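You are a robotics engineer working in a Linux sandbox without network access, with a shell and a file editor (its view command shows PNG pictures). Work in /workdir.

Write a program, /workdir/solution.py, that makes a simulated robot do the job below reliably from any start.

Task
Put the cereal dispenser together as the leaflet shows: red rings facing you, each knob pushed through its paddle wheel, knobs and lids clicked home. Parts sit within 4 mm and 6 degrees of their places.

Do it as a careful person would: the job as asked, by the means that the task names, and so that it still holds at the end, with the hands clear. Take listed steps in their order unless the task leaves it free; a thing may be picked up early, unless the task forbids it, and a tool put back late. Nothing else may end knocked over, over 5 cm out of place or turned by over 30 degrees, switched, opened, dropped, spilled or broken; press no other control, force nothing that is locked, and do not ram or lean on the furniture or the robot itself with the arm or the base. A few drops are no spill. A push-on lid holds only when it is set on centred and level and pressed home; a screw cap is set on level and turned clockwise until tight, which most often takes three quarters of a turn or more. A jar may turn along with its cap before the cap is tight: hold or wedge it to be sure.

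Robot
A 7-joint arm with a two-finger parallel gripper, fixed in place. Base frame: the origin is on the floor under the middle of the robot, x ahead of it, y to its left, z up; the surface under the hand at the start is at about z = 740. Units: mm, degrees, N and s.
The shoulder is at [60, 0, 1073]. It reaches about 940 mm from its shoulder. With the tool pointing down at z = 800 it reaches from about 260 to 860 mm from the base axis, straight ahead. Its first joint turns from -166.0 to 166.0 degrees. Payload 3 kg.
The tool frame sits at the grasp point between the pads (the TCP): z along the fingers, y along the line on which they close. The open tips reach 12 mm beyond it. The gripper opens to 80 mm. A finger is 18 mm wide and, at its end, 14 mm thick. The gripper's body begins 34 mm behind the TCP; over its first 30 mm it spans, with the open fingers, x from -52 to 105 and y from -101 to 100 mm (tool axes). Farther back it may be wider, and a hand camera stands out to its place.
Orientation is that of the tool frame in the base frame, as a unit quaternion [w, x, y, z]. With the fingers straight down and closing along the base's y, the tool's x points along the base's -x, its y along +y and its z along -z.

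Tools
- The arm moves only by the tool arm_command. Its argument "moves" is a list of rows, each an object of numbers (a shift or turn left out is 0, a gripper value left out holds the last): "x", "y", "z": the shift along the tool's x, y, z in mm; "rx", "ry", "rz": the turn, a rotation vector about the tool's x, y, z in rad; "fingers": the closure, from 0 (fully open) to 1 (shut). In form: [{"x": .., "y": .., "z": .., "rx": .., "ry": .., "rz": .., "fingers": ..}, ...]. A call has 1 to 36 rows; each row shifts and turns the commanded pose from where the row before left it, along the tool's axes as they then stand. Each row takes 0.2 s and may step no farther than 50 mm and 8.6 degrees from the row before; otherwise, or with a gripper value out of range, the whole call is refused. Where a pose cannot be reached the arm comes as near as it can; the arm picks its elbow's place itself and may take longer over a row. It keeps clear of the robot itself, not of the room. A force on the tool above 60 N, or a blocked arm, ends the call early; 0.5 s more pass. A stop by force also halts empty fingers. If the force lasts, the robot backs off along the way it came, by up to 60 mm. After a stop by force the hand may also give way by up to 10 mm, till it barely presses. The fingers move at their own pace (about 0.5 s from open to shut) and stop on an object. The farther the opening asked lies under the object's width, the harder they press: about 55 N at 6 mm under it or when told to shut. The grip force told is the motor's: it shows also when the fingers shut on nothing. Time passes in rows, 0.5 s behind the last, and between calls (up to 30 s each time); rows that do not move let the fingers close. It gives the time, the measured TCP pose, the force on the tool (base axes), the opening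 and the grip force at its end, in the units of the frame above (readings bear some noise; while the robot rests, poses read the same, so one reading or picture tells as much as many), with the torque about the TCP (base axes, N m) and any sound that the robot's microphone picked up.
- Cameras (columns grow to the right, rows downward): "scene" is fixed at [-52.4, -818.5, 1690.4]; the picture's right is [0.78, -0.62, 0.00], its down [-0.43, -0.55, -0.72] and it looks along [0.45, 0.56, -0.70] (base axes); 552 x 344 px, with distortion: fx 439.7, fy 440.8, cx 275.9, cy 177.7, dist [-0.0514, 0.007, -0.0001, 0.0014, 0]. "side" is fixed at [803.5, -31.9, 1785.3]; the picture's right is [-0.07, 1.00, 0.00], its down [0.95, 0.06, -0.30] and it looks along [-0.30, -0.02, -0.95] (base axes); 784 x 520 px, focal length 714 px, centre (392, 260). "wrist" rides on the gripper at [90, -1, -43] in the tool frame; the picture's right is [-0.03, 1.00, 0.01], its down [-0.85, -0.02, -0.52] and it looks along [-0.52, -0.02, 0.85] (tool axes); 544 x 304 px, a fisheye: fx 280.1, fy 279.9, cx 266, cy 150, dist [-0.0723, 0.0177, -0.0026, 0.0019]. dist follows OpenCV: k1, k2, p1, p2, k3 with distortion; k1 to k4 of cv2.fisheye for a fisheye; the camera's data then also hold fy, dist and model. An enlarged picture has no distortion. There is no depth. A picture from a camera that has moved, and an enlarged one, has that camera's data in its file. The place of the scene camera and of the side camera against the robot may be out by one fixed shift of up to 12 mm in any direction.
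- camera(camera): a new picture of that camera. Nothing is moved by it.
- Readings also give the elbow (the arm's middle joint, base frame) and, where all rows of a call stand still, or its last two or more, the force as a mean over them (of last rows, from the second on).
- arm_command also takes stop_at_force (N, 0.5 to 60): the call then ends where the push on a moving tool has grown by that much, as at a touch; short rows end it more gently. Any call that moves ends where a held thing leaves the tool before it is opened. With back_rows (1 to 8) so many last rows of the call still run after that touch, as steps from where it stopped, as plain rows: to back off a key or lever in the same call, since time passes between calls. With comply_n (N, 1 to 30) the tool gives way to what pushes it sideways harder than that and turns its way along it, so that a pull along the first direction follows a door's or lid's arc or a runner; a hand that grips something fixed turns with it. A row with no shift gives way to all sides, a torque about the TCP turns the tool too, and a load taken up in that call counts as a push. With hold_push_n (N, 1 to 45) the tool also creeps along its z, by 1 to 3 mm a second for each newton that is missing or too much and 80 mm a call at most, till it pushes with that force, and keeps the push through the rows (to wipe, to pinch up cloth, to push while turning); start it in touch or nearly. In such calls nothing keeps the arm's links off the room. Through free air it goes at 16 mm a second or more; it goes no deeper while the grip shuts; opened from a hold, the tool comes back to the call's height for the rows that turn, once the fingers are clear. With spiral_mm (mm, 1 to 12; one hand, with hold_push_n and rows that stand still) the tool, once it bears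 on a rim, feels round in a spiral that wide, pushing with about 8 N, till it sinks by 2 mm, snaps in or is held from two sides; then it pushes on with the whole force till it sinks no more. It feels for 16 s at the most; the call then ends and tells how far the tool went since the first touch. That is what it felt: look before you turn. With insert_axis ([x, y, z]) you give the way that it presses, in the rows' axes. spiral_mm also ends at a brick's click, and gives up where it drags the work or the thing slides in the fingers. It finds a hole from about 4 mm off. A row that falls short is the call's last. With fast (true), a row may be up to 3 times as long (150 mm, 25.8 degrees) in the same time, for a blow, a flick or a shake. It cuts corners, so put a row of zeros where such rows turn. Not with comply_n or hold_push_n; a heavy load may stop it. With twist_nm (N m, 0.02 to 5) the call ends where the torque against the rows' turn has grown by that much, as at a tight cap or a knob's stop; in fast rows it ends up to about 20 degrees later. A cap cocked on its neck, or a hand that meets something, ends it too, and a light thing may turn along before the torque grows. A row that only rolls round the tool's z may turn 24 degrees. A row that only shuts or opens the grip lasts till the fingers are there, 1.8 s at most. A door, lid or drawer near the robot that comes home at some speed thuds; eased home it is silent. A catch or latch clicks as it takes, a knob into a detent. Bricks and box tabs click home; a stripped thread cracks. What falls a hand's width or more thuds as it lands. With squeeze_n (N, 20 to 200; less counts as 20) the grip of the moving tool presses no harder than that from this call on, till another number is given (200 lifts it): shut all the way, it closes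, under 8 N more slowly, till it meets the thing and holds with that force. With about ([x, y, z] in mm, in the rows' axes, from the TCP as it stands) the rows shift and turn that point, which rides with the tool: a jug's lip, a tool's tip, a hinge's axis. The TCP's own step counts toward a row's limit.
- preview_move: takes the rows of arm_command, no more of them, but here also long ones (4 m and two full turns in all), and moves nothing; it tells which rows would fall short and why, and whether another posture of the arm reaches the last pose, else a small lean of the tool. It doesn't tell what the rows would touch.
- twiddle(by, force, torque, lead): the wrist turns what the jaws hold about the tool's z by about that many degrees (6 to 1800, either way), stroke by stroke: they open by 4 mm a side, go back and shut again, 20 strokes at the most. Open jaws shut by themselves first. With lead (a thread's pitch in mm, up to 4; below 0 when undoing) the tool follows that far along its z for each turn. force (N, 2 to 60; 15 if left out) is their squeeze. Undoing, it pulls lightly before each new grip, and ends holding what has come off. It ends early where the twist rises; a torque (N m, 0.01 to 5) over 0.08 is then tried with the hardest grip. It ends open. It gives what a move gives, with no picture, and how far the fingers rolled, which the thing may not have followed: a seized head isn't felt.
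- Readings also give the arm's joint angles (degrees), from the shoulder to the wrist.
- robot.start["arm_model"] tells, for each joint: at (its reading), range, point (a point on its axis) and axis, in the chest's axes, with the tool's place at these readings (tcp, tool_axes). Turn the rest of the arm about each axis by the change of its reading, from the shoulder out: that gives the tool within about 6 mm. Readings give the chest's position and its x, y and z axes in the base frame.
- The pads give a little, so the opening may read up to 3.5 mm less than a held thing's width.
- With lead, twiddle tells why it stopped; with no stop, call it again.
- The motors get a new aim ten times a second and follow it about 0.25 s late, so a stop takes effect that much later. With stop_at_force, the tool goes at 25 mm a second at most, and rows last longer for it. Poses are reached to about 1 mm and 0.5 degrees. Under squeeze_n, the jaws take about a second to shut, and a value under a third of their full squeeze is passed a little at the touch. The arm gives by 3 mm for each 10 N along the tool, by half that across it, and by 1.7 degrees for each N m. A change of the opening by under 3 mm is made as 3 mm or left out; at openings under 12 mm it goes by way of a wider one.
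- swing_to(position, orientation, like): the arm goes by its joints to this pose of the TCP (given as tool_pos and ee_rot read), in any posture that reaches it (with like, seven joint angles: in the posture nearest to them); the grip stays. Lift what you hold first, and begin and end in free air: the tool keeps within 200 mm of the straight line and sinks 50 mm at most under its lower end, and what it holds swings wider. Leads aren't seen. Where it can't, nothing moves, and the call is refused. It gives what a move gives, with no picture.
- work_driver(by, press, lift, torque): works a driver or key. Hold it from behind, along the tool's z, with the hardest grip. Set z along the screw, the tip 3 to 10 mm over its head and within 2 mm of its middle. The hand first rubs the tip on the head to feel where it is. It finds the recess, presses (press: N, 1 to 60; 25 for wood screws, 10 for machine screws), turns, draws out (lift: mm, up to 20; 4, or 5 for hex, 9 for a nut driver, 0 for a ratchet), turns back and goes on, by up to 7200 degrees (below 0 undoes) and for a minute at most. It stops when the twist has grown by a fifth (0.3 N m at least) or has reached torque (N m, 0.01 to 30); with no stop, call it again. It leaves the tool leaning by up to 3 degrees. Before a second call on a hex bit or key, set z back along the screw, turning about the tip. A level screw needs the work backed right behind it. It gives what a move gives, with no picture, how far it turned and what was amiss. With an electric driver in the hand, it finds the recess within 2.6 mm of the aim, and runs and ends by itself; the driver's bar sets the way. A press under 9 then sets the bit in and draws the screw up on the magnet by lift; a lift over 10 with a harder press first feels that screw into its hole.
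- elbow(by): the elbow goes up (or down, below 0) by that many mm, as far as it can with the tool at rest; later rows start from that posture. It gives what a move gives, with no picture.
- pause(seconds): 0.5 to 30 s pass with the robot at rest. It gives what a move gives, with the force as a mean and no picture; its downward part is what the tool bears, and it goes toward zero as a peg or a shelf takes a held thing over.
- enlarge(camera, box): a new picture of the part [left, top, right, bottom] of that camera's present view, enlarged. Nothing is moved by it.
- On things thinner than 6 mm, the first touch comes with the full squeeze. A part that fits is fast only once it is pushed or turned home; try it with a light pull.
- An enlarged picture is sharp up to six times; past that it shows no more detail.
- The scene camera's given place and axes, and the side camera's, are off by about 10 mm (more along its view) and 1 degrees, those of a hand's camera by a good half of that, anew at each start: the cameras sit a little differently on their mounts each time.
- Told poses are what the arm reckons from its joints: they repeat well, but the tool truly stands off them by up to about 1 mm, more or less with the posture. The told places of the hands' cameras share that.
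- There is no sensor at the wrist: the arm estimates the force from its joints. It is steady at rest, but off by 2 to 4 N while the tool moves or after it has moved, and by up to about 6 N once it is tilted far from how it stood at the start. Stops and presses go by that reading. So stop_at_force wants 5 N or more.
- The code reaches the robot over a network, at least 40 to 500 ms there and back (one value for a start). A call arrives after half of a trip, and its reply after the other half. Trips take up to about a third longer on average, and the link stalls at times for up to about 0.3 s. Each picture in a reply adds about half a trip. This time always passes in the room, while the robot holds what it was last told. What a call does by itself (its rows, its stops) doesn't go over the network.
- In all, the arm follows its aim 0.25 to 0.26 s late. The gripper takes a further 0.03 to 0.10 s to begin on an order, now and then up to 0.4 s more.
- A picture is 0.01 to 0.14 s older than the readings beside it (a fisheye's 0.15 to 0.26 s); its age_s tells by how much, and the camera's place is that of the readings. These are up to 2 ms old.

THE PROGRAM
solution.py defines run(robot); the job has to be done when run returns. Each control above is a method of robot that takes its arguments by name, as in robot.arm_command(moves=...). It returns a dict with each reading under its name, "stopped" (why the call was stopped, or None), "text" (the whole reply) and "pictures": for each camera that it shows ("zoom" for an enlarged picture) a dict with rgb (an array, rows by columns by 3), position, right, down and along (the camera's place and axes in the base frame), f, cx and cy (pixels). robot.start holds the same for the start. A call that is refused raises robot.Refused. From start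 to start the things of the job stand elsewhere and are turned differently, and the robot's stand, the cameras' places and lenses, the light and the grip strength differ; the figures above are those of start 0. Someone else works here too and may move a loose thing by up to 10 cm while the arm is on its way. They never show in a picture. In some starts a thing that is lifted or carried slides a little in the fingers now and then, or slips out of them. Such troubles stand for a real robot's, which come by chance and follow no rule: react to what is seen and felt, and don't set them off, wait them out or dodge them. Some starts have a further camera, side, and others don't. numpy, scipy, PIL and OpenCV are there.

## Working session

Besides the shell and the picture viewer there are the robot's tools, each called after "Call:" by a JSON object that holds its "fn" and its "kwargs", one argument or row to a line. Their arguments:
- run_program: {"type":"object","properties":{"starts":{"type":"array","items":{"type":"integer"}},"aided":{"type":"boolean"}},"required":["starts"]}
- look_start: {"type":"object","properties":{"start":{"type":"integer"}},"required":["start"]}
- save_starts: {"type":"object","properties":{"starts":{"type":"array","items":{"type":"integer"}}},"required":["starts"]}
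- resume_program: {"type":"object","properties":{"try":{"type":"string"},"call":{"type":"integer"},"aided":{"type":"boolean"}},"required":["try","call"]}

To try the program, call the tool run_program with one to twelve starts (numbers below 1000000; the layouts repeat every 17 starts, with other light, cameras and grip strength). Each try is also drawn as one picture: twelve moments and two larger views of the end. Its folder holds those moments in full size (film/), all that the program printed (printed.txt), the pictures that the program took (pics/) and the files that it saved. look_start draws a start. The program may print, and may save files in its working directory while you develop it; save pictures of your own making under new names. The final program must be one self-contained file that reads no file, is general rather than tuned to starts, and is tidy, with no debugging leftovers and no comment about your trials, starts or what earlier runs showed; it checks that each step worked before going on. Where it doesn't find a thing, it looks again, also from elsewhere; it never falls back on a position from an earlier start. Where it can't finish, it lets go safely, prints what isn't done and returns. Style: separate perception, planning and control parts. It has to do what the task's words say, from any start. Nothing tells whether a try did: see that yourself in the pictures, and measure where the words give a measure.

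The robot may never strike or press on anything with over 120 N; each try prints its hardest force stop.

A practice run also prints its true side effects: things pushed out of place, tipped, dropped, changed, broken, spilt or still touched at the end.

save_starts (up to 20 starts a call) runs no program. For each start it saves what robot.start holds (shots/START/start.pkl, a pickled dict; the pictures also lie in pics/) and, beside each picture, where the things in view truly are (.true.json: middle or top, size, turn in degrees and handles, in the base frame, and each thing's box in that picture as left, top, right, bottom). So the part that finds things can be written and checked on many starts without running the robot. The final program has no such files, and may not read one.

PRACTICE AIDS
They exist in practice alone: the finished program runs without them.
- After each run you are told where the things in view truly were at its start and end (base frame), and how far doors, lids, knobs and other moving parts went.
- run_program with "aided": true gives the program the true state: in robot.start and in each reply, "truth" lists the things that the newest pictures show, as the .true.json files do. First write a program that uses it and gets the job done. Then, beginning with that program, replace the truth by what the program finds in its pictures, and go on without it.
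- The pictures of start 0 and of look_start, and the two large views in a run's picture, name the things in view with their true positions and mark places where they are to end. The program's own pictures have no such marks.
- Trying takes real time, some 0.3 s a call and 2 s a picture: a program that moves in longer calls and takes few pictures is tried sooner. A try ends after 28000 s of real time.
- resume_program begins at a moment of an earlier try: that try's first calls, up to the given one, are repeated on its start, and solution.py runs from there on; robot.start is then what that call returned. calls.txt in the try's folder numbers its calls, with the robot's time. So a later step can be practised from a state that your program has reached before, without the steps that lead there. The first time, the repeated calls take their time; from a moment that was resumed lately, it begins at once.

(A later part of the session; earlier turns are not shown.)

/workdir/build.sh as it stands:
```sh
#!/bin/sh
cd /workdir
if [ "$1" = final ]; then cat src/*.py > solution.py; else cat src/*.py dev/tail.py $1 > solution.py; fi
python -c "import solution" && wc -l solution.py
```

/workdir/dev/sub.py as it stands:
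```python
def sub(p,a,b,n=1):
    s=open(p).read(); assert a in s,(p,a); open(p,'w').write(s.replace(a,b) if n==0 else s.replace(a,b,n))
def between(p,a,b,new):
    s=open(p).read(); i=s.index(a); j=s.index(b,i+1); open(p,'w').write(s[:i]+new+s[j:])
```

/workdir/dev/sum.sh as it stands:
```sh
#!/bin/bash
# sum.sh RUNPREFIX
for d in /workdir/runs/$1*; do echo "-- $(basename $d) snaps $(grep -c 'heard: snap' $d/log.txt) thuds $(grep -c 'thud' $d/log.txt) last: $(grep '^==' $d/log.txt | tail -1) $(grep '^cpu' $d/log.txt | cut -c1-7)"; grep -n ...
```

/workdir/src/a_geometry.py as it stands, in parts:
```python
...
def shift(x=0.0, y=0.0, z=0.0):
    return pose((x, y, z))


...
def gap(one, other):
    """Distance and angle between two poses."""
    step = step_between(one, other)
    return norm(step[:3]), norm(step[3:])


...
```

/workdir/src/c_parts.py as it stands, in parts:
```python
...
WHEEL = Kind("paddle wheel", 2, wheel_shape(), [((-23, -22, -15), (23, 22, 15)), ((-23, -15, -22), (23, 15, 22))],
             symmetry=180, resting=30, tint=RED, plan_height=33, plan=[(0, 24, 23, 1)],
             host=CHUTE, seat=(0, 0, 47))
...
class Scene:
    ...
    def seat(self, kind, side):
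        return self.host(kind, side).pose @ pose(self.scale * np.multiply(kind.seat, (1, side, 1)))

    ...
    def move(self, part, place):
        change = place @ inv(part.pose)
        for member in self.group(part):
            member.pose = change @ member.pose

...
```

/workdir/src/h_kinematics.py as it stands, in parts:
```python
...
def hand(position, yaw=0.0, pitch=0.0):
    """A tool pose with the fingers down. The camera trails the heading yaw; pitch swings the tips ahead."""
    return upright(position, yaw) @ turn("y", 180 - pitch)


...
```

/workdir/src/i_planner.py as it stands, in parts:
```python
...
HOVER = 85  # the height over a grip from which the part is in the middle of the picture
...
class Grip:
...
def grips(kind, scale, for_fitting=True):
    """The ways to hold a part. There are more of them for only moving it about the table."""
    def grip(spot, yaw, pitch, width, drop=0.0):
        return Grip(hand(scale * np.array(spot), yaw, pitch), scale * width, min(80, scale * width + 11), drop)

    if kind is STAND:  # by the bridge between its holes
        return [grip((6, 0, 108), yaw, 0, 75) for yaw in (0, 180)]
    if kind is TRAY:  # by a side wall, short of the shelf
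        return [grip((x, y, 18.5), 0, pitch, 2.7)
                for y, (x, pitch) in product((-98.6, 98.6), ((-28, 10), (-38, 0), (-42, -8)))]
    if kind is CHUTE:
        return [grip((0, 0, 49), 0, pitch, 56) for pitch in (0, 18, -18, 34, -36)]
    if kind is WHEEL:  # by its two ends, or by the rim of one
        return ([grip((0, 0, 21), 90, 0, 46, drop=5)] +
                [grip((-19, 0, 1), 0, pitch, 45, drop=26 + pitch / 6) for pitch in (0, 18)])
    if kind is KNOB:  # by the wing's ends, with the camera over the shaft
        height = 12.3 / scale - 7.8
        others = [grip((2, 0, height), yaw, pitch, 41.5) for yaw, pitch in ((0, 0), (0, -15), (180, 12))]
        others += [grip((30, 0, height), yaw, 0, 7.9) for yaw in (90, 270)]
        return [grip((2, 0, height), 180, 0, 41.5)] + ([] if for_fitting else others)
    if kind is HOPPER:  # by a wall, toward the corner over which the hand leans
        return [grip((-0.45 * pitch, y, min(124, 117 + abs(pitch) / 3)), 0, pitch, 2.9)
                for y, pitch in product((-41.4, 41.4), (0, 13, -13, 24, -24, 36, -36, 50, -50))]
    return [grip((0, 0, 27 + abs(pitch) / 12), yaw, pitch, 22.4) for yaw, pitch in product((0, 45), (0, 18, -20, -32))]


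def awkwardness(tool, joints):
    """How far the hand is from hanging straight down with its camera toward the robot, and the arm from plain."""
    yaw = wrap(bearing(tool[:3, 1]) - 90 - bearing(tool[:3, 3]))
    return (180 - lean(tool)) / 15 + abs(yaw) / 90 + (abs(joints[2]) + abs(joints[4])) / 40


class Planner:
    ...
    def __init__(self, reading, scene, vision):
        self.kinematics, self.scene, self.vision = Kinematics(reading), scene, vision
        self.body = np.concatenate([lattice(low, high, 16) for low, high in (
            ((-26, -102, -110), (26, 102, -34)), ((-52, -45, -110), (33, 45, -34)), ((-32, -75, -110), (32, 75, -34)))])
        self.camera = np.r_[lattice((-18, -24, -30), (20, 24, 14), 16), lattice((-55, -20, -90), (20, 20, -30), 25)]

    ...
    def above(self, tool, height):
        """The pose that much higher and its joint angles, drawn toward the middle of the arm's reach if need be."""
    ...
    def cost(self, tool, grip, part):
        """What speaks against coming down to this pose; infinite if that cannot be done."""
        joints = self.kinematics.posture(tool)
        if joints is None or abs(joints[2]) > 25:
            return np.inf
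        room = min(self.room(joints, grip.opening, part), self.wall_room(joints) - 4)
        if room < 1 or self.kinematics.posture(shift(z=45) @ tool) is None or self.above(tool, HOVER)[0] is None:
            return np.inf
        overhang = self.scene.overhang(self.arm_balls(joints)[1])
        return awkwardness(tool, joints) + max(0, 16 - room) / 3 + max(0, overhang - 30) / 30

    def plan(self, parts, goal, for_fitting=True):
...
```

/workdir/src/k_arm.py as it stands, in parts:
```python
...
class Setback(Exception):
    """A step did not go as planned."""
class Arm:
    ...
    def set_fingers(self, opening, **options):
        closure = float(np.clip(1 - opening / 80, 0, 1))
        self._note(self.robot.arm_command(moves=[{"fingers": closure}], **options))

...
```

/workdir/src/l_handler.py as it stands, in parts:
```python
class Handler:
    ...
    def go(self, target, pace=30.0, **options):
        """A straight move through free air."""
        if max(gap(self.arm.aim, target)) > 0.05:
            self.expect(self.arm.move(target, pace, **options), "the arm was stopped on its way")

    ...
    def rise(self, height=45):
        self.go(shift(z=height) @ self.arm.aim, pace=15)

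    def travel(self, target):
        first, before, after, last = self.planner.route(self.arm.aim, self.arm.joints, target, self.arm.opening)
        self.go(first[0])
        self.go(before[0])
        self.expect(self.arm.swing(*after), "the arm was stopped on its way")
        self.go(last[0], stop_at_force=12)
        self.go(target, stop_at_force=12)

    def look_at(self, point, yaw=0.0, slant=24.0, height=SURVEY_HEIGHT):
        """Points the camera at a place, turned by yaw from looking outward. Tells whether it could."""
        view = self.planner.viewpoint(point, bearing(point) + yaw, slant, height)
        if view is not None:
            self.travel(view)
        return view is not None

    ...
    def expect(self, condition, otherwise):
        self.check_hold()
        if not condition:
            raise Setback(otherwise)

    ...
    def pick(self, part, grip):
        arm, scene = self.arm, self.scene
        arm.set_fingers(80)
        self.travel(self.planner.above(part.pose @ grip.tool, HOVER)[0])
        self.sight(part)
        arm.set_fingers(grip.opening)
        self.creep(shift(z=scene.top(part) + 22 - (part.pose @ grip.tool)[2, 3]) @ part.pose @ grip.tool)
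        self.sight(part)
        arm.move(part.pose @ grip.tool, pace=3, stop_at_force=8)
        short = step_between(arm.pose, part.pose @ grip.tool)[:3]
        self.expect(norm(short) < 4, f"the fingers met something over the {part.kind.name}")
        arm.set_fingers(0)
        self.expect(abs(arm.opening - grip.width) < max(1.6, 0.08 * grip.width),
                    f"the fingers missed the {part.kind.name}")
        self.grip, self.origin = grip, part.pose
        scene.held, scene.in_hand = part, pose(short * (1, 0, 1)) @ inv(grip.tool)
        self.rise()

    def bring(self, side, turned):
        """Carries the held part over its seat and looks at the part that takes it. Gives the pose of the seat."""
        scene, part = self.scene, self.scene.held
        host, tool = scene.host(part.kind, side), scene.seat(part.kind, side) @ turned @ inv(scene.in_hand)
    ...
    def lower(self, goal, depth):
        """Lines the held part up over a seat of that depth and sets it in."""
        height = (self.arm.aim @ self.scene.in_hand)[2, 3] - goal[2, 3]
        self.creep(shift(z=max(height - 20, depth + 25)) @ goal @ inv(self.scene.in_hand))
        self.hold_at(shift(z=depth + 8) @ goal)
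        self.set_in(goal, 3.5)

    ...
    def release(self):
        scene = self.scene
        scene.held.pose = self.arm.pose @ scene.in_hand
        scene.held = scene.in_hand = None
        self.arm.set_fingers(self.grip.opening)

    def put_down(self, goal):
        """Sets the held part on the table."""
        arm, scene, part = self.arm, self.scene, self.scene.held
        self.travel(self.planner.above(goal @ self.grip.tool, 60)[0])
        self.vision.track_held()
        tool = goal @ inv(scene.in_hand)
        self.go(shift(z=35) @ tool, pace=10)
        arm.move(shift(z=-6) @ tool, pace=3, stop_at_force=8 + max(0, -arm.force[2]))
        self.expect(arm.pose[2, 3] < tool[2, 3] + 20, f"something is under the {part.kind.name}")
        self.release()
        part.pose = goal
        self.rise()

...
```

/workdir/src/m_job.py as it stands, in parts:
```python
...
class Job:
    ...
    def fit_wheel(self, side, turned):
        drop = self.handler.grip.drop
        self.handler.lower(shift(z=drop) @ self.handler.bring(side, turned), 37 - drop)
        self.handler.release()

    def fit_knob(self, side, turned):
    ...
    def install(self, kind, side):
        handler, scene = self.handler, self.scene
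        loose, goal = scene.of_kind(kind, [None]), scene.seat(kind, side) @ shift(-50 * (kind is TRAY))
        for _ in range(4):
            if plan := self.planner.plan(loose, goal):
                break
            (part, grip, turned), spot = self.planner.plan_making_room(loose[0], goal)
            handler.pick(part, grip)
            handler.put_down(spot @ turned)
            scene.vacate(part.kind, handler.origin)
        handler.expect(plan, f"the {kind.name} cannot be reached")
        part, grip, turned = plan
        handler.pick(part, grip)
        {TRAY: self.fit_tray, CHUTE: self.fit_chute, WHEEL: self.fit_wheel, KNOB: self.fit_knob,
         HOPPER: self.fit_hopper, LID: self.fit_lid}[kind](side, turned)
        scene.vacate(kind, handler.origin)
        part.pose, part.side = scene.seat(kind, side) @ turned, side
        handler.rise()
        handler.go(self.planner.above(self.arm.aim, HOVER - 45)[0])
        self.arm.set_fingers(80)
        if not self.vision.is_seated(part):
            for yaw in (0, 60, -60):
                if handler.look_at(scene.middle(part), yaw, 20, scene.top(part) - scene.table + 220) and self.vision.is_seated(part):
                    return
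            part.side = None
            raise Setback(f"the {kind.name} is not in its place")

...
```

View /workdir/start0/pics/000_scene.png

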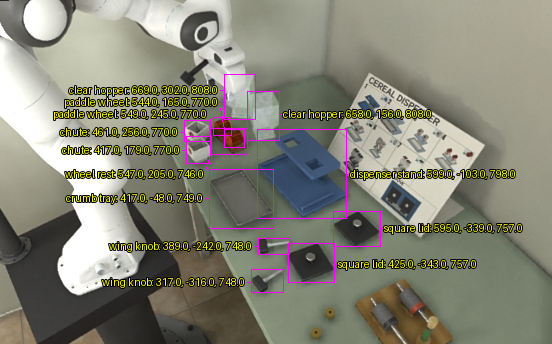

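```bash
cd /workdir && grep -n "paddle wheel" runs/021_start3/log.txt | head -40; awk '/^== paddle wheel/{c++} c>=1' runs/021_start3/log.txt | cut -c1-170 | sed -n 1,75p
```

```text
35:    o6 paddle wheel sup 0.62 [ 0.1 -0.5 -0.1  0.   0.  -0.1] at [678.6 365.  772.8] 13.0
37:    o7 paddle wheel sup 0.62 [ 0.4  0.1 -0.1  0.   0.  -0.5] at [696.9 286.4 772.8] 13.2
151:== paddle wheel -1
154:    o38 paddle wheel sup 0.63 [ 0.5 -1.3  0.7  0.   0.  -0.1] at [697.7 285.3 773.5] 13.1
157:    o39 paddle wheel sup 0.72 [-0.2 -0.3  0.3  0.   0.  -0. ] at [697.6 285.  773.8] 13.1
165:    o41 paddle wheel* sup 0.79 [ 0.2 -0.  -0.1 -0.1  0.1 -0.1] at [809.4 -66.7 942. ] -12.9
166:    o42 paddle wheel* sup 0.79 [-2.5 -0.   0.2 -0.1  7.3 -0.1] at [809.4 -66.7 942. ] -12.9
169:    o43 paddle wheel* sup 0.76 [ 0. -0. -0.  0.  0.  0.] at [739.4 -65.8 932.5] -13.0
170:    o44 paddle wheel* sup 0.78 [-2.8  0.   0.3  0.   7.3 -0. ] at [739.4 -65.8 932.4] -12.9
176:    o45 paddle wheel sup 0.72 [-0.6 -0.3 -0.4  0.1  0.3 -0. ] at [739.1 -65.9 886.2] -13.2
177:== paddle wheel 1
180:    o46 paddle wheel sup 0.74 [-0.  -0.5  1.2  0.   0.   0. ] at [678.7 364.5 774. ] 13.1
183:    o47 paddle wheel sup 0.72 [-0.3 -0.2  0.2  0.   0.  -0. ] at [678.5 364.2 774.2] 13.1
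191:    o49 paddle wheel* sup 0.90 [-0.1  0.   0.3  0.  -0.3  0.1] at [835.6  44.2 941.8] -12.8
192:    o50 paddle wheel* sup 0.90 [-0.1  0.   0.3 -0.  -0.5  0.1] at [835.6  44.2 941.8] -12.8
195:    o51 paddle wheel* sup 0.88 [ 0.1 -0.   0.   0.   0.   0.2] at [766.3  44.9 931.7] -13.6
196:    o52 paddle wheel* sup 0.88 [-0.2 -0.   0.1 -0.   0.3  0.4] at [766.5  44.8 931.5] -13.7
203:    o53 paddle wheel sup 0.20 [-2.4 -0.1 -5.2  0.3 -0.4 -0.4] at [762.7  44.6 881.3] -13.5
205:    o54 paddle wheel sup 0.16 [ 1.2 -0.5  3.9  0.2 -1.3  0.4] at [766.2  43.4 890.4] -12.7
207:    o55 paddle wheel sup 0.21 [-4.8  2.6  7.3  0.1  0.6 -0.8] at [761.   47.8 893.8] -13.9
209:    o56 paddle wheel sup 0.18 [-3.9 -1.7 -2.9  0.  -1.1  2. ] at [761.   43.4 883.6] -11.1
210:!! SETBACK install the paddle wheel is not in its place
228:    o60 paddle wheel sup 0.17 [ 0.4 -1.6 -0.2  0.   0.   4.2] at [ 759.1 -456.6  772.8] 45.4
230:    o61 paddle wheel sup 0.18 [ 3.5 -2.4  0.5  0.   0.   4.1] at [ 675.2 -352.2  773.4] 40.8
232:    o62 paddle wheel sup 0.16 [-2.8 -3.5 -0.3  0.   0.   0.5] at [667.3 361.7 772.6] 13.4
234:    o63 paddle wheel sup 0.19 [1.  0.  0.3 0.  0.  0.9] at [ 737.7 -431.5  773.2] 38.2
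250:    o68 paddle wheel sup 0.15 [-2.6 -1.  -0.4  0.   0.   0.2] at [ 747.8 -464.1  772.5] 30.2
252:    o69 paddle wheel sup 0.15 [-1.4 -2.8  0.1  0.   0.   2.4] at [668.8 362.  773. ] 12.8
254:    o70 paddle wheel sup 0.17 [-2.3  1.2 -0.3  0.   0.   2.2] at [686.9 281.5 772.6] 17.0
256:    o71 paddle wheel sup 0.17 [-2.4  0.2  0.1  0.   0.  -4.3] at [ 661.  -367.2  773.1] 31.1
264:    o72 paddle wheel sup 0.13 [1.3 1.9 0.2 0.  0.  2.8] at [ 676.9 -338.9  773.1] 35.2
266:    o73 paddle wheel sup 0.18 [-1.2  2.  -0.1  0.   0.  -1.2] at [ 653.7 -504.1  772.8] 128.1
268:    o74 paddle wheel sup 0.16 [-0.7  1.4 -0.6  0.   0.   2.3] at [669.1 359.2 772.3] 17.0
270:    o75 paddle wheel sup 0.17 [ 0.7  0.  -0.1  0.   0.  -1.1] at [680.3 272.2 772.9] 12.5
271:!! SETBACK find_parts not found: paddle wheel
== paddle wheel -1
  204 t279 install/pick arm_c  [765.5, 44.3, 973.6] F [-0.8, 0.4, -1.7] w 79.9 
  205 t281 pick/travel swing  [697.3, 286.7, 878.9] F [0.4, -0.6, -0.5] w 79.9 
    o38 paddle wheel sup 0.63 [ 0.5 -1.3  0.7  0.   0.  -0.1] at [697.7 285.3 773.5] 13.1
  208 t283 install/pick arm_c  [697.2, 286.5, 878.8] F [0.2, -0.4, -0.6] w 57.8 
  209 t286 pick/creep arm_c stop8 [697.5, 285.5, 818.4] F [0.4, -0.4, 0.3] w 57.8 
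    o39 paddle wheel sup 0.72 [-0.2 -0.3  0.3  0.   0.  -0. ] at [697.6 285.  773.8] 13.1
  212 t290 install/pick arm_c stop8 [697.3, 285.5, 795.8] F [1.5, -0.6, -0.2] w 57.8 
  213 t291 install/pick arm_c  [697.7, 285.1, 795.9] F [1.4, -0.9, -0.1] w 45.9 
  214 t292 pick/rise arm_c  [697.7, 285.1, 841.4] F [0.8, 0.6, -0.7] w 45.9 
  215 t294 bring/travel arm_c  [698.3, 285.2, 991.0] F [-2.0, 0.7, -0.4] w 45.9 
  216 t296 bring/travel swing  [809.8, -67.5, 990.5] F [0.8, 0.1, -0.8] w 45.9 
  217 t297 bring/travel arm_c stop12 [809.6, -65.9, 963.9] F [-0.6, -1.3, -0.1] w 45.9 
    o40 chute sup 0.84 [-0.1  0.8 -0.1  0.   0.  -0.2] at [739.7 -65.7 839. ] -13.1
    o41 paddle wheel* sup 0.79 [ 0.2 -0.  -0.1 -0.1  0.1 -0.1] at [809.4 -66.7 942. ] -12.9
    o42 paddle wheel* sup 0.79 [-2.5 -0.   0.2 -0.1  7.3 -0.1] at [809.4 -66.7 942. ] -12.9
  221 t303 lower/creep arm_c stop8 [739.4, -65.1, 971.1] F [1.3, -1.9, -0.5] w 45.9 
  222 t304 hold_at/creep arm_c stop8 [739.9, -65.0, 954.4] F [-0.4, 0.1, -1.6] w 45.9 
    o43 paddle wheel* sup 0.76 [ 0. -0. -0.  0.  0.  0.] at [739.4 -65.8 932.5] -13.0
    o44 paddle wheel* sup 0.78 [-2.8  0.   0.3  0.   7.3 -0. ] at [739.4 -65.8 932.4] -12.9
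  225 t310 lower/set_in arm_c stop12 comp3 [739.4, -65.0, 911.0] F [-0.6, 0.3, 0.6] w 45.9 
  226 t311 fit_wheel/release arm_c  [739.5, -65.4, 909.8] F [-0.6, -0.3, -1.7] w 57.8 
  227 t312 install/rise arm_c  [739.1, -65.2, 955.5] F [-1.4, -0.3, -1.5] w 57.8 
  228 t313 install arm_c  [739.3, -64.7, 994.0] F [-1.6, -1.7, 0.5] w 57.8 
  229 t314 install arm_c  [739.3, -64.9, 994.2] F [-1.7, -1.6, 0.9] w 79.9 
    o45 paddle wheel sup 0.72 [-0.6 -0.3 -0.4  0.1  0.3 -0. ] at [739.1 -65.9 886.2] -13.2
== paddle wheel 1
  232 t316 install/pick arm_c  [739.3, -64.9, 994.2] F [-1.7, -1.6, 0.9] w 79.9 
  233 t319 pick/travel swing  [659.6, 360.5, 859.5] F [-0.2, -0.2, 0.3] w 79.9 
    o46 paddle wheel sup 0.74 [-0.  -0.5  1.2  0.   0.   0. ] at [678.7 364.5 774. ] 13.1
  236 t322 install/pick arm_c  [659.7, 360.1, 859.2] F [-0.5, -0.3, 0.3] w 56.8 
  237 t324 pick/creep arm_c stop8 [660.4, 359.9, 818.5] F [1.2, 0.1, -0.7] w 56.8 
    o47 paddle wheel sup 0.72 [-0.3 -0.2  0.2  0.   0.  -0. ] at [678.5 364.2 774.2] 13.1
  240 t329 install/pick arm_c stop8 [660.4, 359.9, 774.5] F [1.4, 0.2, 0.9] w 56.8 
  241 t331 install/pick arm_c  [660.4, 360.0, 774.7] F [1.5, 0.1, 0.7] w 44.2 
  242 t332 pick/rise arm_c  [660.1, 359.7, 819.6] F [0.8, 0.5, -1.6] w 44.2 
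  243 t334 bring/travel arm_c  [660.2, 358.9, 969.4] F [-0.7, 0.1, -1.3] w 44.2 
  244 t335 bring/travel swing  [817.6, 46.4, 970.8] F [-0.4, -0.7, 0.1] w 44.2 
  245 t337 bring/travel arm_c stop12 [817.1, 48.0, 941.9] F [-1.0, 0.2, -1.2] w 44.2 
    o48 chute sup 0.79 [ 0.2 -0.  -0.3  0.   0.  -0.2] at [765.1  44.2 838.9] -13.1
    o49 paddle wheel* sup 0.90 [-0.1  0.   0.3  0.  -0.3  0.1] at [835.6  44.2 941.8] -12.8
    o50 paddle wheel* sup 0.90 [-0.1  0.   0.3 -0.  -0.5  0.1] at [835.6  44.2 941.8] -12.8
  249 t342 lower/creep arm_c stop8 [747.9, 49.0, 949.5] F [1.1, -1.8, -0.9] w 44.2 
  250 t344 hold_at/creep arm_c stop8 [748.0, 48.8, 932.6] F [-0.3, -0.7, -1.5] w 44.2 
    o51 paddle wheel* sup 0.88 [ 0.1 -0.   0.   0.   0.   0.2] at [766.3  44.9 931.7] -13.6
    o52 paddle wheel* sup 0.88 [-0.2 -0.   0.1 -0.   0.3  0.4] at [766.5  44.8 931.5] -13.7
  253 t346 hold_at/creep arm_c stop8 [748.0, 48.8, 932.6] F [-0.6, -0.9, -1.9] w 44.2 
  254 t349 lower/set_in arm_c stop12 comp3 [748.7, 48.5, 915.7] F [-0.2, 0.2, -0.7] w 44.2 stopped in row 9: the force on the tool changed by as much as was asked; th
  255 t350 fit_wheel/release arm_c  [748.7, 48.6, 915.5] F [0.0, 0.2, -0.5] w 57.1 
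  256 t351 install/rise arm_c  [749.1, 48.2, 960.5] F [-0.1, -0.4, -0.2] w 57.1 
  257 t352 install arm_c  [749.0, 47.8, 1000.1] F [0.2, 0.5, -0.4] w 57.1 
  258 t353 install arm_c  [749.0, 47.8, 1000.6] F [0.1, 0.6, 0.2] w 79.9 
    o53 paddle wheel sup 0.20 [-2.4 -0.1 -5.2  0.3 -0.4 -0.4] at [762.7  44.6 881.3] -13.5
  261 t356 look_at/travel swing  [756.7, 35.9, 1063.3] F [0.1, -1.2, -0.3] w 79.9 
    o54 paddle wheel sup 0.16 [ 1.2 -0.5  3.9  0.2 -1.3  0.4] at [766.2  43.4 890.4] -12.7
  264 t359 look_at/travel swing  [768.2, 32.6, 1063.5] F [-0.6, 0.5, -0.2] w 79.9 
    o55 paddle wheel sup 0.21 [-4.8  2.6  7.3  0.1  0.6 -0.8] at [761.   47.8 893.8] -13.9
  267 t364 look_at/travel swing  [754.0, 47.4, 1063.3] F [0.3, -1.0, 0.1] w 79.9 
    o56 paddle wheel sup 0.18 [-3.9 -1.7 -2.9  0.  -1.1  2. ] at [761.   43.4 883.6] -11.1
!! SETBACK install the paddle wheel is not in its place
  270 t367 withdraw arm_c  [754.2, 47.3, 1108.0] F [0.6, -1.2, 0.2] w 79.9 
  271 t368 find_stand_again arm_c  [754.1, 47.4, 1108.1] F [0.6, -1.2, 0.4] w 79.9 
  272 t370 look_at/travel swing  [602.2, -21.8, 1110.2] F [-0.7, 1.0, -0.4] w 79.9 
    o57 stand sup 0.54 [-0.1  0.2  0.   0.   0.  -0.2] at [749.1  -9.7 742.5] -13.1
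  276 t374 find_parts/survey arm_c  [602.5, -21.5, 1110.1] F [-0.7, 0.9, -0.4] w 14.2 
  277 t376 look_at/travel swing  [681.9, 263.2, 1093.1] F [0.1, -0.1, 0.1] w 14.2 
  280 t380 look_at/travel swing  [495.5, 236.2, 1092.9] F [0.0, -0.7, 0.2] w 14.2 
  283 t383 look_at/travel swing  [479.9, -18.2, 1093.1] F [-0.7, -0.5, -0.1] w 14.2 
  286 t386 look_at/travel swing  [484.7, -237.8, 1092.8] F [-0.8, 0.4, 0.4] w 14.2 
  289 t390 look_at/travel swing  [651.4, -228.9, 1092.8] F [0.4, -0.3, 0.6] w 14.2 
  292 t394 look_at/travel swing  [746.3, 314.6, 1110.7] F [-1.0, -0.5, -1.0] w 14.2 
    o58 hopper sup 0.60 [-0.2 -0.7 -1.   0.   0.   0.3] at [882.8 383.2 741.6] 2.4
  295 t397 look_at/travel swing  [665.6, 388.5, 1102.3] F [0.4, 0.0, -1.4] w 14.2 
  296 t399 look_at/travel arm_c stop12 [666.7, 406.3, 1102.5] F [-0.4, -0.2, -0.3] w 14.2 
    o59 hopper sup 0.61 [-0.7 -0.8 -0.4  0.   0.  -0.7] at [752.3 471.5 742.1] 20.7
```

```bash
cd /workdir && cat > /tmp/e.py <<'EOF'
exec(open('dev/sub.py').read())
sub('src/i_planner.py','for yaw in (90, 270)]','for yaw in (0, 180)]')
sub('src/i_planner.py','''        self.body = np.conc''','''        self.failed = []  # tool poses at which a grip went wrong
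        self.body = np.conc''')
sub('src/i_planner.py','''        return awkwardness(tool, joints) + max(0, 16 - room) / 3 + max(0, overhang - 30) / 30
''','''        failures = sum(max(gap(tool, other)) < 8 for other in self.failed)
        return awkwardness(tool, joints) + max(0, 16 - room) / 3 + max(0, overhang - 30) / 30 + 3 * failures
''')
sub('src/l_handler.py','''        self.expect(norm(short) < 4, f"the fingers met something over the {part.kind.name}")
        arm.set_fingers(0)
        self.expect(abs(arm.opening - grip.width) < max(1.6, 0.08 * grip.width),
                    f"the fingers missed the {part.kind.name}")
        self.grip, self.origin = grip, part.pose
''','''        self.grip, self.origin = grip, part.pose
        if norm(short) < 4:
            arm.set_fingers(0)
        if norm(short) >= 4 or abs(arm.opening - grip.width) > max(1.6, 0.08 * grip.width):
            self.planner.failed.append(part.pose @ grip.tool)
            raise Setback(f"the fingers missed the {part.kind.name}")
''')
sub('src/l_handler.py','''    def look_at(self''','''    def hover(self, tool, height=HOVER):
        raised, _ = self.planner.above(tool, height)
        self.expect(raised is not None, "the arm does not reach there")
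        self.travel(raised)

    def look_at(self''')
sub('src/l_handler.py','self.travel(self.planner.above(part.pose @ grip.tool, HOVER)[0])','self.hover(part.pose @ grip.tool)')
sub('src/l_handler.py','self.travel(self.planner.above(goal @ self.grip.tool, 60)[0])','self.hover(goal @ self.grip.tool, 60)')
sub('src/m_job.py','''        drop = self.handler.grip.drop
        self.handler.lower(shift(z=drop) @ self.handler.bring(side, turned), 37 - drop)
        self.handler.release()
''','''        """A wheel that is let go high up may wedge, so it is evened down with a finger on each end."""
        arm, handler, scene = self.arm, self.handler, self.scene
        drop = handler.grip.drop
        handler.lower(shift(z=drop) @ handler.bring(side, turned), 37 - drop)
        handler.release()
        if drop > 10:
            handler.rise()
            arm.set_fingers(32 * scene.scale)
            pusher = scene.seat(WHEEL, side) @ hand((0, 0, 22.5 * scene.scale + 9), 90)
            handler.hover(pusher, 45)
            arm.move(pusher, pace=3, stop_at_force=8)
''')
sub('src/m_job.py','''        handler.go(self.planner.above(self.arm.aim, HOVER - 45)[0])
''','''        handler.hover(self.arm.aim, HOVER - 45)
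''')
EOF
python /tmp/e.py && ./build.sh
```

```text
1529 solution.py
```

Call:
{"fn": "run_program", "kwargs": {
  "starts": [3,15,5,6,7,9]
}}

```text
start 3: the program ran to its end; ended at 713 s after 497 calls; force stops 0; side effects: none; picture: runs/023_start3/film.png
truly, at the start (base frame, mm): dispenser stand middle [745.0, -10.0, 800.0], turned 76.0 degrees; crumb tray middle [574.0, 90.0, 751.0], turned -83.0 degrees; chute middle [508.0, 280.0, 773.0], turned -85.0 degrees; paddle wheel middle [680.0, 363.0, 773.0], turned 103.0 degrees; clear hopper middle [884.0, 381.0, 810.0], turned 92.0 degrees; chute middle [587.0, 455.0, 773.0], turned -113.0 degrees; paddle wheel middle [698.0, 285.0, 773.0], turned 103.0 degrees; clear hopper middle [754.0, 470.0, 810.0], turned 110.0 degrees; wing knob middle [540.0, -87.0, 750.0], turned -105.0 degrees; square lid middle [718.0, -282.0, 759.0], turned 37.0 degrees; wing knob middle [554.0, -171.0, 750.0], turned -109.0 degrees; square lid middle [448.0, -233.0, 759.0], turned 172.0 degrees; wheel rest middle [689.0, 324.0, 749.0], turned -77.0 degrees
truly, at the end (base frame, mm): dispenser stand middle [749.0, -11.0, 800.0], turned -103.0 degrees; crumb tray middle [739.0, -8.0, 768.0], turned -103.0 degrees; chute middle [739.0, -66.0, 869.0], turned -104.0 degrees; paddle wheel middle [766.0, 44.0, 885.0], turned 76.0 degrees; clear hopper middle [766.0, 44.0, 960.0], turned -13.0 degrees; chute middle [765.0, 44.0, 869.0], turned -104.0 degrees; paddle wheel middle [740.0, -66.0, 885.0], turned 76.0 degrees; clear hopper middle [740.0, -66.0, 960.0], turned -14.0 degrees; wing knob middle [748.0, 48.0, 886.0], turned -104.0 degrees; square lid middle [766.0, 44.0, 1037.0], turned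 76.0 degrees; wing knob middle [722.0, -62.0, 886.0], turned -104.0 degrees; square lid middle [740.0, -66.0, 1037.0], turned -103.0 degrees; leaflet middle [954.0, -168.0, 875.0], turned -94.0 degrees

start 15: the program ran to its end; ended at 548 s after 340 calls; force stops 0; side effects: none; picture: runs/023_start15/film.png
truly, at the start (base frame, mm): dispenser stand middle [521.0, 123.0, 803.0], turned 99.0 degrees; crumb tray middle [364.0, 135.0, 758.0], turned -85.0 degrees; chute middle [352.0, 370.0, 778.0], turned -66.0 degrees; paddle wheel middle [452.0, 414.0, 778.0], turned -101.0 degrees; clear hopper middle [559.0, 398.0, 812.0], turned -69.0 degrees; chute middle [343.0, 496.0, 778.0], turned -54.0 degrees; paddle wheel middle [437.0, 341.0, 778.0], turned 75.0 degrees; clear hopper middle [501.0, 535.0, 812.0], turned 89.0 degrees; wing knob middle [340.0, -6.0, 757.0], turned -71.0 degrees; square lid middle [545.0, -144.0, 765.0], turned -49.0 degrees; wing knob middle [393.0, -105.0, 757.0], turned -108.0 degrees; square lid middle [387.0, -227.0, 765.0], turned -130.0 degrees; thumb nut middle [438.0, -318.0, 758.0], turned -45.0 degrees; long roller middle [527.0, -362.0, 775.0], turned 125.0 degrees; leaflet middle [799.0, -68.0, 891.0], turned -88.0 degrees; thumb nut middle [390.0, -356.0, 758.0], turned -55.0 degrees
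truly, at the end (base frame, mm): dispenser stand middle [520.0, 123.0, 803.0], turned -81.0 degrees; crumb tray middle [510.0, 122.0, 773.0], turned 99.0 degrees; chute middle [531.0, 71.0, 866.0], turned -81.0 degrees; paddle wheel middle [452.0, 414.0, 778.0], turned -101.0 degrees; clear hopper middle [616.0, 287.0, 790.0], turned 124.0 degrees; chute middle [515.0, 174.0, 866.0], turned -81.0 degrees; paddle wheel middle [531.0, 71.0, 882.0], turned -81.0 degrees; clear hopper middle [501.0, 535.0, 812.0], turned 89.0 degrees; wing knob middle [340.0, -6.0, 757.0], turned -71.0 degrees; square lid middle [545.0, -144.0, 765.0], turned -49.0 degrees; wing knob middle [393.0, -105.0, 757.0], turned -108.0 degrees; square lid middle [387.0, -227.0, 765.0], turned -130.0 degrees; leaflet middle [799.0, -68.0, 891.0], turned -88.0 degrees

start 5: the program ran to its end; ended at 436 s after 296 calls; force stops 0; side effects: none; picture: runs/023_start5/film.png
truly, at the start (base frame, mm): dispenser stand middle [624.0, 184.0, 798.0], turned -90.0 degrees; crumb tray middle [369.0, 113.0, 747.0], turned -76.0 degrees; chute middle [304.0, 290.0, 769.0], turned -50.0 degrees; paddle wheel middle [408.0, 449.0, 769.0], turned 81.0 degrees; clear hopper middle [525.0, 412.0, 809.0], turned -94.0 degrees; chute middle [274.0, 451.0, 769.0], turned -58.0 degrees; paddle wheel middle [395.0, 366.0, 769.0], turned 81.0 degrees; clear hopper middle [648.0, 411.0, 809.0], turned 4.0 degrees; wing knob middle [374.0, -68.0, 746.0], turned -106.0 degrees; square lid middle [662.0, -55.0, 756.0], turned -162.0 degrees; wing knob middle [468.0, -211.0, 746.0], turned -79.0 degrees; square lid middle [623.0, -204.0, 756.0], turned -174.0 degrees; leaflet middle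 [875.0, 11.0, 870.0], turned -80.0 degrees; thumb nut middle [483.0, -302.0, 747.0], turned -95.0 degrees
truly, at the end (base frame, mm): dispenser stand middle [625.0, 183.0, 798.0], turned -90.0 degrees; crumb tray middle [614.0, 183.0, 764.0], turned -90.0 degrees; chute middle [628.0, 125.0, 869.0], turned -90.0 degrees; paddle wheel middle [408.0, 450.0, 769.0], turned 81.0 degrees; clear hopper middle [525.0, 412.0, 809.0], turned -94.0 degrees; chute middle [628.0, 243.0, 869.0], turned -90.0 degrees; paddle wheel middle [334.0, 374.0, 762.0], turned 89.0 degrees; clear hopper middle [648.0, 411.0, 809.0], turned 4.0 degrees; wing knob middle [374.0, -68.0, 746.0], turned -106.0 degrees; square lid middle [662.0, -55.0, 756.0], turned -162.0 degrees; wing knob middle [468.0, -211.0, 746.0], turned -79.0 degrees; square lid middle [623.0, -204.0, 756.0], turned -174.0 degrees; thumb nut middle [483.0, -302.0, 747.0], turned -95.0 degrees; thumb nut middle [381.0, -323.0, 747.0], turned -85.0 degrees; axle keeper middle [450.0, -432.0, 754.0], turned -31.0 degrees; flaker brush middle [614.0, -450.0, 805.0], turned -125.0 degrees

start 6: the program ran to its end; ended at 795 s after 488 calls; force stops 0; side effects: none; picture: runs/023_start6/film.png
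truly, at the start (base frame, mm): dispenser stand middle [701.0, -6.0, 788.0], turned -99.0 degrees; crumb tray middle [521.0, 13.0, 743.0], turned -72.0 degrees; chute middle [498.0, 170.0, 763.0], turned -74.0 degrees; paddle wheel middle [600.0, 409.0, 763.0], turned 102.0 degrees; clear hopper middle [866.0, 278.0, 798.0], turned -139.0 degrees; chute middle [484.0, 317.0, 763.0], turned -91.0 degrees; paddle wheel middle [609.0, 334.0, 763.0], turned 99.0 degrees; clear hopper middle [698.0, 351.0, 798.0], turned 102.0 degrees; wing knob middle [466.0, -126.0, 742.0], turned -79.0 degrees; square lid middle [702.0, -242.0, 750.0], turned 125.0 degrees; wing knob middle [459.0, -241.0, 742.0], turned -67.0 degrees; square lid middle [592.0, -194.0, 750.0], turned 167.0 degrees; wheel rest middle [608.0, 372.0, 741.0], turned -78.0 degrees
truly, at the end (base frame, mm): dispenser stand middle [703.0, -6.0, 788.0], turned -99.0 degrees; crumb tray middle [693.0, -5.0, 758.0], turned -99.0 degrees; chute middle [697.0, -59.0, 852.0], turned -99.0 degrees; paddle wheel middle [714.0, 45.0, 867.0], turned 81.0 degrees; clear hopper middle [713.0, 44.0, 936.0], turned 171.0 degrees; chute middle [713.0, 44.0, 852.0], turned -99.0 degrees; paddle wheel middle [698.0, -60.0, 867.0], turned 81.0 degrees; clear hopper middle [697.0, -59.0, 936.0], turned 81.0 degrees; wing knob middle [697.0, 47.0, 868.0], turned -99.0 degrees; square lid middle [697.0, -59.0, 1008.0], turned 171.0 degrees; wing knob middle [680.0, -57.0, 868.0], turned -99.0 degrees; square lid middle [713.0, 44.0, 1008.0], turned 171.0 degrees; leaflet middle [952.0, -71.0, 868.0], turned -99.0 degrees

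start 7: the program ran to its end; ended at 472 s after 312 calls; force stops 0; side effects: none; picture: runs/023_start7/film.png
truly, at the start (base frame, mm): dispenser stand middle [736.0, 99.0, 804.0], turned -107.0 degrees; crumb tray middle [542.0, 179.0, 753.0], turned -98.0 degrees; chute middle [546.0, 341.0, 775.0], turned -88.0 degrees; paddle wheel middle [727.0, 382.0, 775.0], turned 58.0 degrees; clear hopper middle [894.0, 298.0, 815.0], turned 8.0 degrees; chute middle [584.0, 488.0, 775.0], turned -96.0 degrees; paddle wheel middle [681.0, 310.0, 775.0], turned 58.0 degrees; clear hopper middle [798.0, 494.0, 815.0], turned 159.0 degrees; wing knob middle [517.0, -5.0, 752.0], turned -117.0 degrees; square lid middle [757.0, -226.0, 761.0], turned 165.0 degrees; wing knob middle [501.0, -131.0, 752.0], turned -97.0 degrees; square lid middle [634.0, -158.0, 761.0], turned -89.0 degrees
truly, at the end (base frame, mm): dispenser stand middle [736.0, 99.0, 804.0], turned -107.0 degrees; crumb tray middle [725.0, 103.0, 770.0], turned -107.0 degrees; chute middle [721.0, 42.0, 876.0], turned -108.0 degrees; paddle wheel middle [727.0, 382.0, 775.0], turned 58.0 degrees; clear hopper middle [894.0, 298.0, 815.0], turned 8.0 degrees; chute middle [618.0, 578.0, 775.0], turned 75.0 degrees; paddle wheel middle [681.0, 310.0, 775.0], turned 58.0 degrees; clear hopper middle [798.0, 494.0, 815.0], turned 159.0 degrees; wing knob middle [517.0, -5.0, 752.0], turned -117.0 degrees; square lid middle [757.0, -226.0, 761.0], turned 165.0 degrees; wing knob middle [501.0, -131.0, 752.0], turned -97.0 degrees; square lid middle [634.0, -158.0, 761.0], turned -89.0 degrees; leaflet middle [976.0, -109.0, 885.0], turned -96.0 degrees; short roller middle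 [773.0, -393.0, 769.0], turned -75.0 degrees; long roller middle [694.0, -414.0, 770.0], turned 94.0 degrees; flaker brush middle [744.0, -476.0, 808.0], turned -82.0 degrees

start 9: the program ran to its end; ended at 766 s after 478 calls; force stops 0; side effects: none; picture: runs/023_start9/film.png
truly, at the start (base frame, mm): dispenser stand middle [550.0, 95.0, 803.0], turned -78.0 degrees; crumb tray middle [375.0, 49.0, 758.0], turned -78.0 degrees; chute middle [339.0, 262.0, 777.0], turned -64.0 degrees; paddle wheel middle [433.0, 368.0, 778.0], turned 101.0 degrees; clear hopper middle [623.0, 310.0, 813.0], turned 162.0 degrees; chute middle [322.0, 428.0, 777.0], turned -83.0 degrees; paddle wheel middle [447.0, 295.0, 778.0], turned 101.0 degrees; clear hopper middle [552.0, 431.0, 813.0], turned 84.0 degrees; wing knob middle [414.0, -93.0, 757.0], turned -87.0 degrees; square lid middle [551.0, -104.0, 765.0], turned -21.0 degrees; wing knob middle [373.0, -164.0, 757.0], turned -82.0 degrees; square lid middle [442.0, -251.0, 765.0], turned 54.0 degrees; wheel rest middle [440.0, 331.0, 756.0], turned -79.0 degrees
truly, at the end (base frame, mm): dispenser stand middle [552.0, 95.0, 803.0], turned -78.0 degrees; crumb tray middle [542.0, 92.0, 773.0], turned -78.0 degrees; chute middle [566.0, 44.0, 866.0], turned -78.0 degrees; paddle wheel middle [544.0, 148.0, 882.0], turned 102.0 degrees; clear hopper middle [565.0, 44.0, 951.0], turned 102.0 degrees; chute middle [543.0, 147.0, 866.0], turned -78.0 degrees; paddle wheel middle [567.0, 44.0, 882.0], turned -78.0 degrees; clear hopper middle [544.0, 147.0, 951.0], turned 12.0 degrees; wing knob middle [527.0, 144.0, 882.0], turned -78.0 degrees; square lid middle [565.0, 44.0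, 1023.0], turned 102.0 degrees; wing knob middle [549.0, 40.0, 882.0], turned -78.0 degrees; square lid middle [544.0, 147.0, 1023.0], turned 102.0 degrees; leaflet middle [838.0, -95.0, 886.0], turned -85.0 degrees
```

```bash
cd /workdir && dev/sum.sh 023; for s in 15 5 7; do echo "== $s"; grep -n -B5 -A1 'slipped out' runs/023_start$s/log.txt | cut -c1-260; done
```

```text
-- 023_start15 snaps 0 thuds 1 last: == paddle wheel 1 cpu 48.
185:travel/check_hold the hopper slipped out of the fingers
243:find_parts not found: hopper
-- 023_start3 snaps 4 thuds 0 last: == lid -1 cpu 52.
218:pick/sight the wing knob is not where it was
-- 023_start5 snaps 0 thuds 0 last: == paddle wheel -1 cpu 31.
136:travel/check_hold the paddle wheel slipped out of the fingers
201:find_parts not found: paddle wheel
-- 023_start6 snaps 4 thuds 0 last: == lid -1 cpu 50.
348:bring/sight the hopper is not where it was
-- 023_start7 snaps 0 thuds 1 last: == chute 1 cpu 32.
117:travel/check_hold the chute slipped out of the fingers
199:find_parts not found: chute
-- 023_start9 snaps 4 thuds 0 last: == lid -1 cpu 53.
48:install/pick the fingers missed the crumb tray
== 15
180-    o45 hopper sup 0.61 [ 0.1 -0.  -0.   0.   0.  -0.1] at [559.2 398.4 750.4] 20.5
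181-  232 t392 install/pick arm_c stop8 [573.0, 362.3, 858.6] F [-1.1, 0.7, 2.4] w 13.6 
182-  233 t394 install/pick arm_c  [573.0, 362.3, 858.8] F [-0.9, 0.8, 2.3] w 2.8 
183-  234 t395 pick/rise arm_c  [572.5, 362.2, 903.4] F [-2.0, 0.6, 0.4] w 2.8 
184-  235 t397 hover/travel arm_c  [572.7, 362.5, 964.4] F [-1.4, 1.4, 3.1] w 0.0 heard: thud | stopped in row 2: the held thing left the tool; the commanded pose is now t
185:!! SETBACK travel/check_hold the hopper slipped out of the fingers
186-  236 t398 withdraw arm_c  [572.7, 362.6, 964.4] F [-1.4, 1.4, 3.1] w 14.0 
== 5
131-    o32 paddle wheel sup 0.77 [-0.2  0.1 -0.   0.   0.  -0. ] at [395.5 367.  770.6] 171.3
132-  179 t274 install/pick arm_c stop8 [375.6, 370.2, 772.3] F [0.2, 2.1, 0.7] w 58.8 
133-  180 t276 install/pick arm_c  [375.6, 370.2, 772.4] F [0.2, 2.0, 0.7] w 46.0 
134-  181 t277 pick/rise arm_c  [375.0, 369.4, 817.1] F [0.4, 1.0, -1.6] w 46.0 
135-  182 t279 bring/travel arm_c  [376.0, 368.9, 907.4] F [-0.8, 1.8, 0.7] w 0.0 stopped in row 3: the held thing left the tool; the commanded pose is now t
136:!! SETBACK travel/check_hold the paddle wheel slipped out of the fingers
137-  183 t280 withdraw arm_c  [376.1, 368.8, 907.4] F [-0.9, 1.9, 0.4] w 58.0 
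== 7
112-    o27 chute sup 0.77 [ 0.1  0.5  0.   0.   0.  -0. ] at [583.7 488.5 743.7] -5.8
113-  171 t264 install/pick arm_c stop8 [584.0, 486.9, 796.3] F [-0.1, -1.6, 0.6] w 70.3 
114-  172 t265 install/pick arm_c  [583.6, 488.1, 796.5] F [-1.2, -2.8, -0.5] w 59.5 
115-  173 t267 pick/rise arm_c  [584.3, 487.7, 840.7] F [0.7, -1.0, -0.9] w 59.5 
116-  174 t269 bring/travel arm_c  [583.5, 487.8, 931.6] F [-0.3, 0.3, -0.4] w 0.0 heard: thud | stopped in row 3: the held thing left the tool; the commanded pose is now t
117:!! SETBACK travel/check_hold the chute slipped out of the fingers
118-  175 t270 withdraw arm_c  [583.6, 487.8, 931.5] F [-0.5, 0.3, -0.3] w 70.3 
```

```bash
cd /workdir && ls runs/023_start7/film | head -20; python - <<'EOF'
import cv2,glob
for s in (7,15,5):
    fs=sorted(glob.glob(f'runs/023_start{s}/film/*'))
    print([ (f.split('/')[-1],cv2.imread(f).shape) for f in fs[-3:] if f.endswith('png')])
EOF
```

```text
00_0s.png
01_25s.png
02_54s.png
03_73s.png
04_99s.png
05_132s.png
06_170s.png
07_213s.png
08_267s.png
09_314s.png
10_389s.png
11_472s.png
[('09_314s.png', (400, 640, 3)), ('10_389s.png', (400, 640, 3)), ('11_472s.png', (400, 640, 3))]
[('09_357s.png', (400, 640, 3)), ('10_444s.png', (400, 640, 3)), ('11_548s.png', (400, 640, 3))]
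[('09_298s.png', (400, 640, 3)), ('10_367s.png', (400, 640, 3)), ('11_436s.png', (400, 640, 3))]
```

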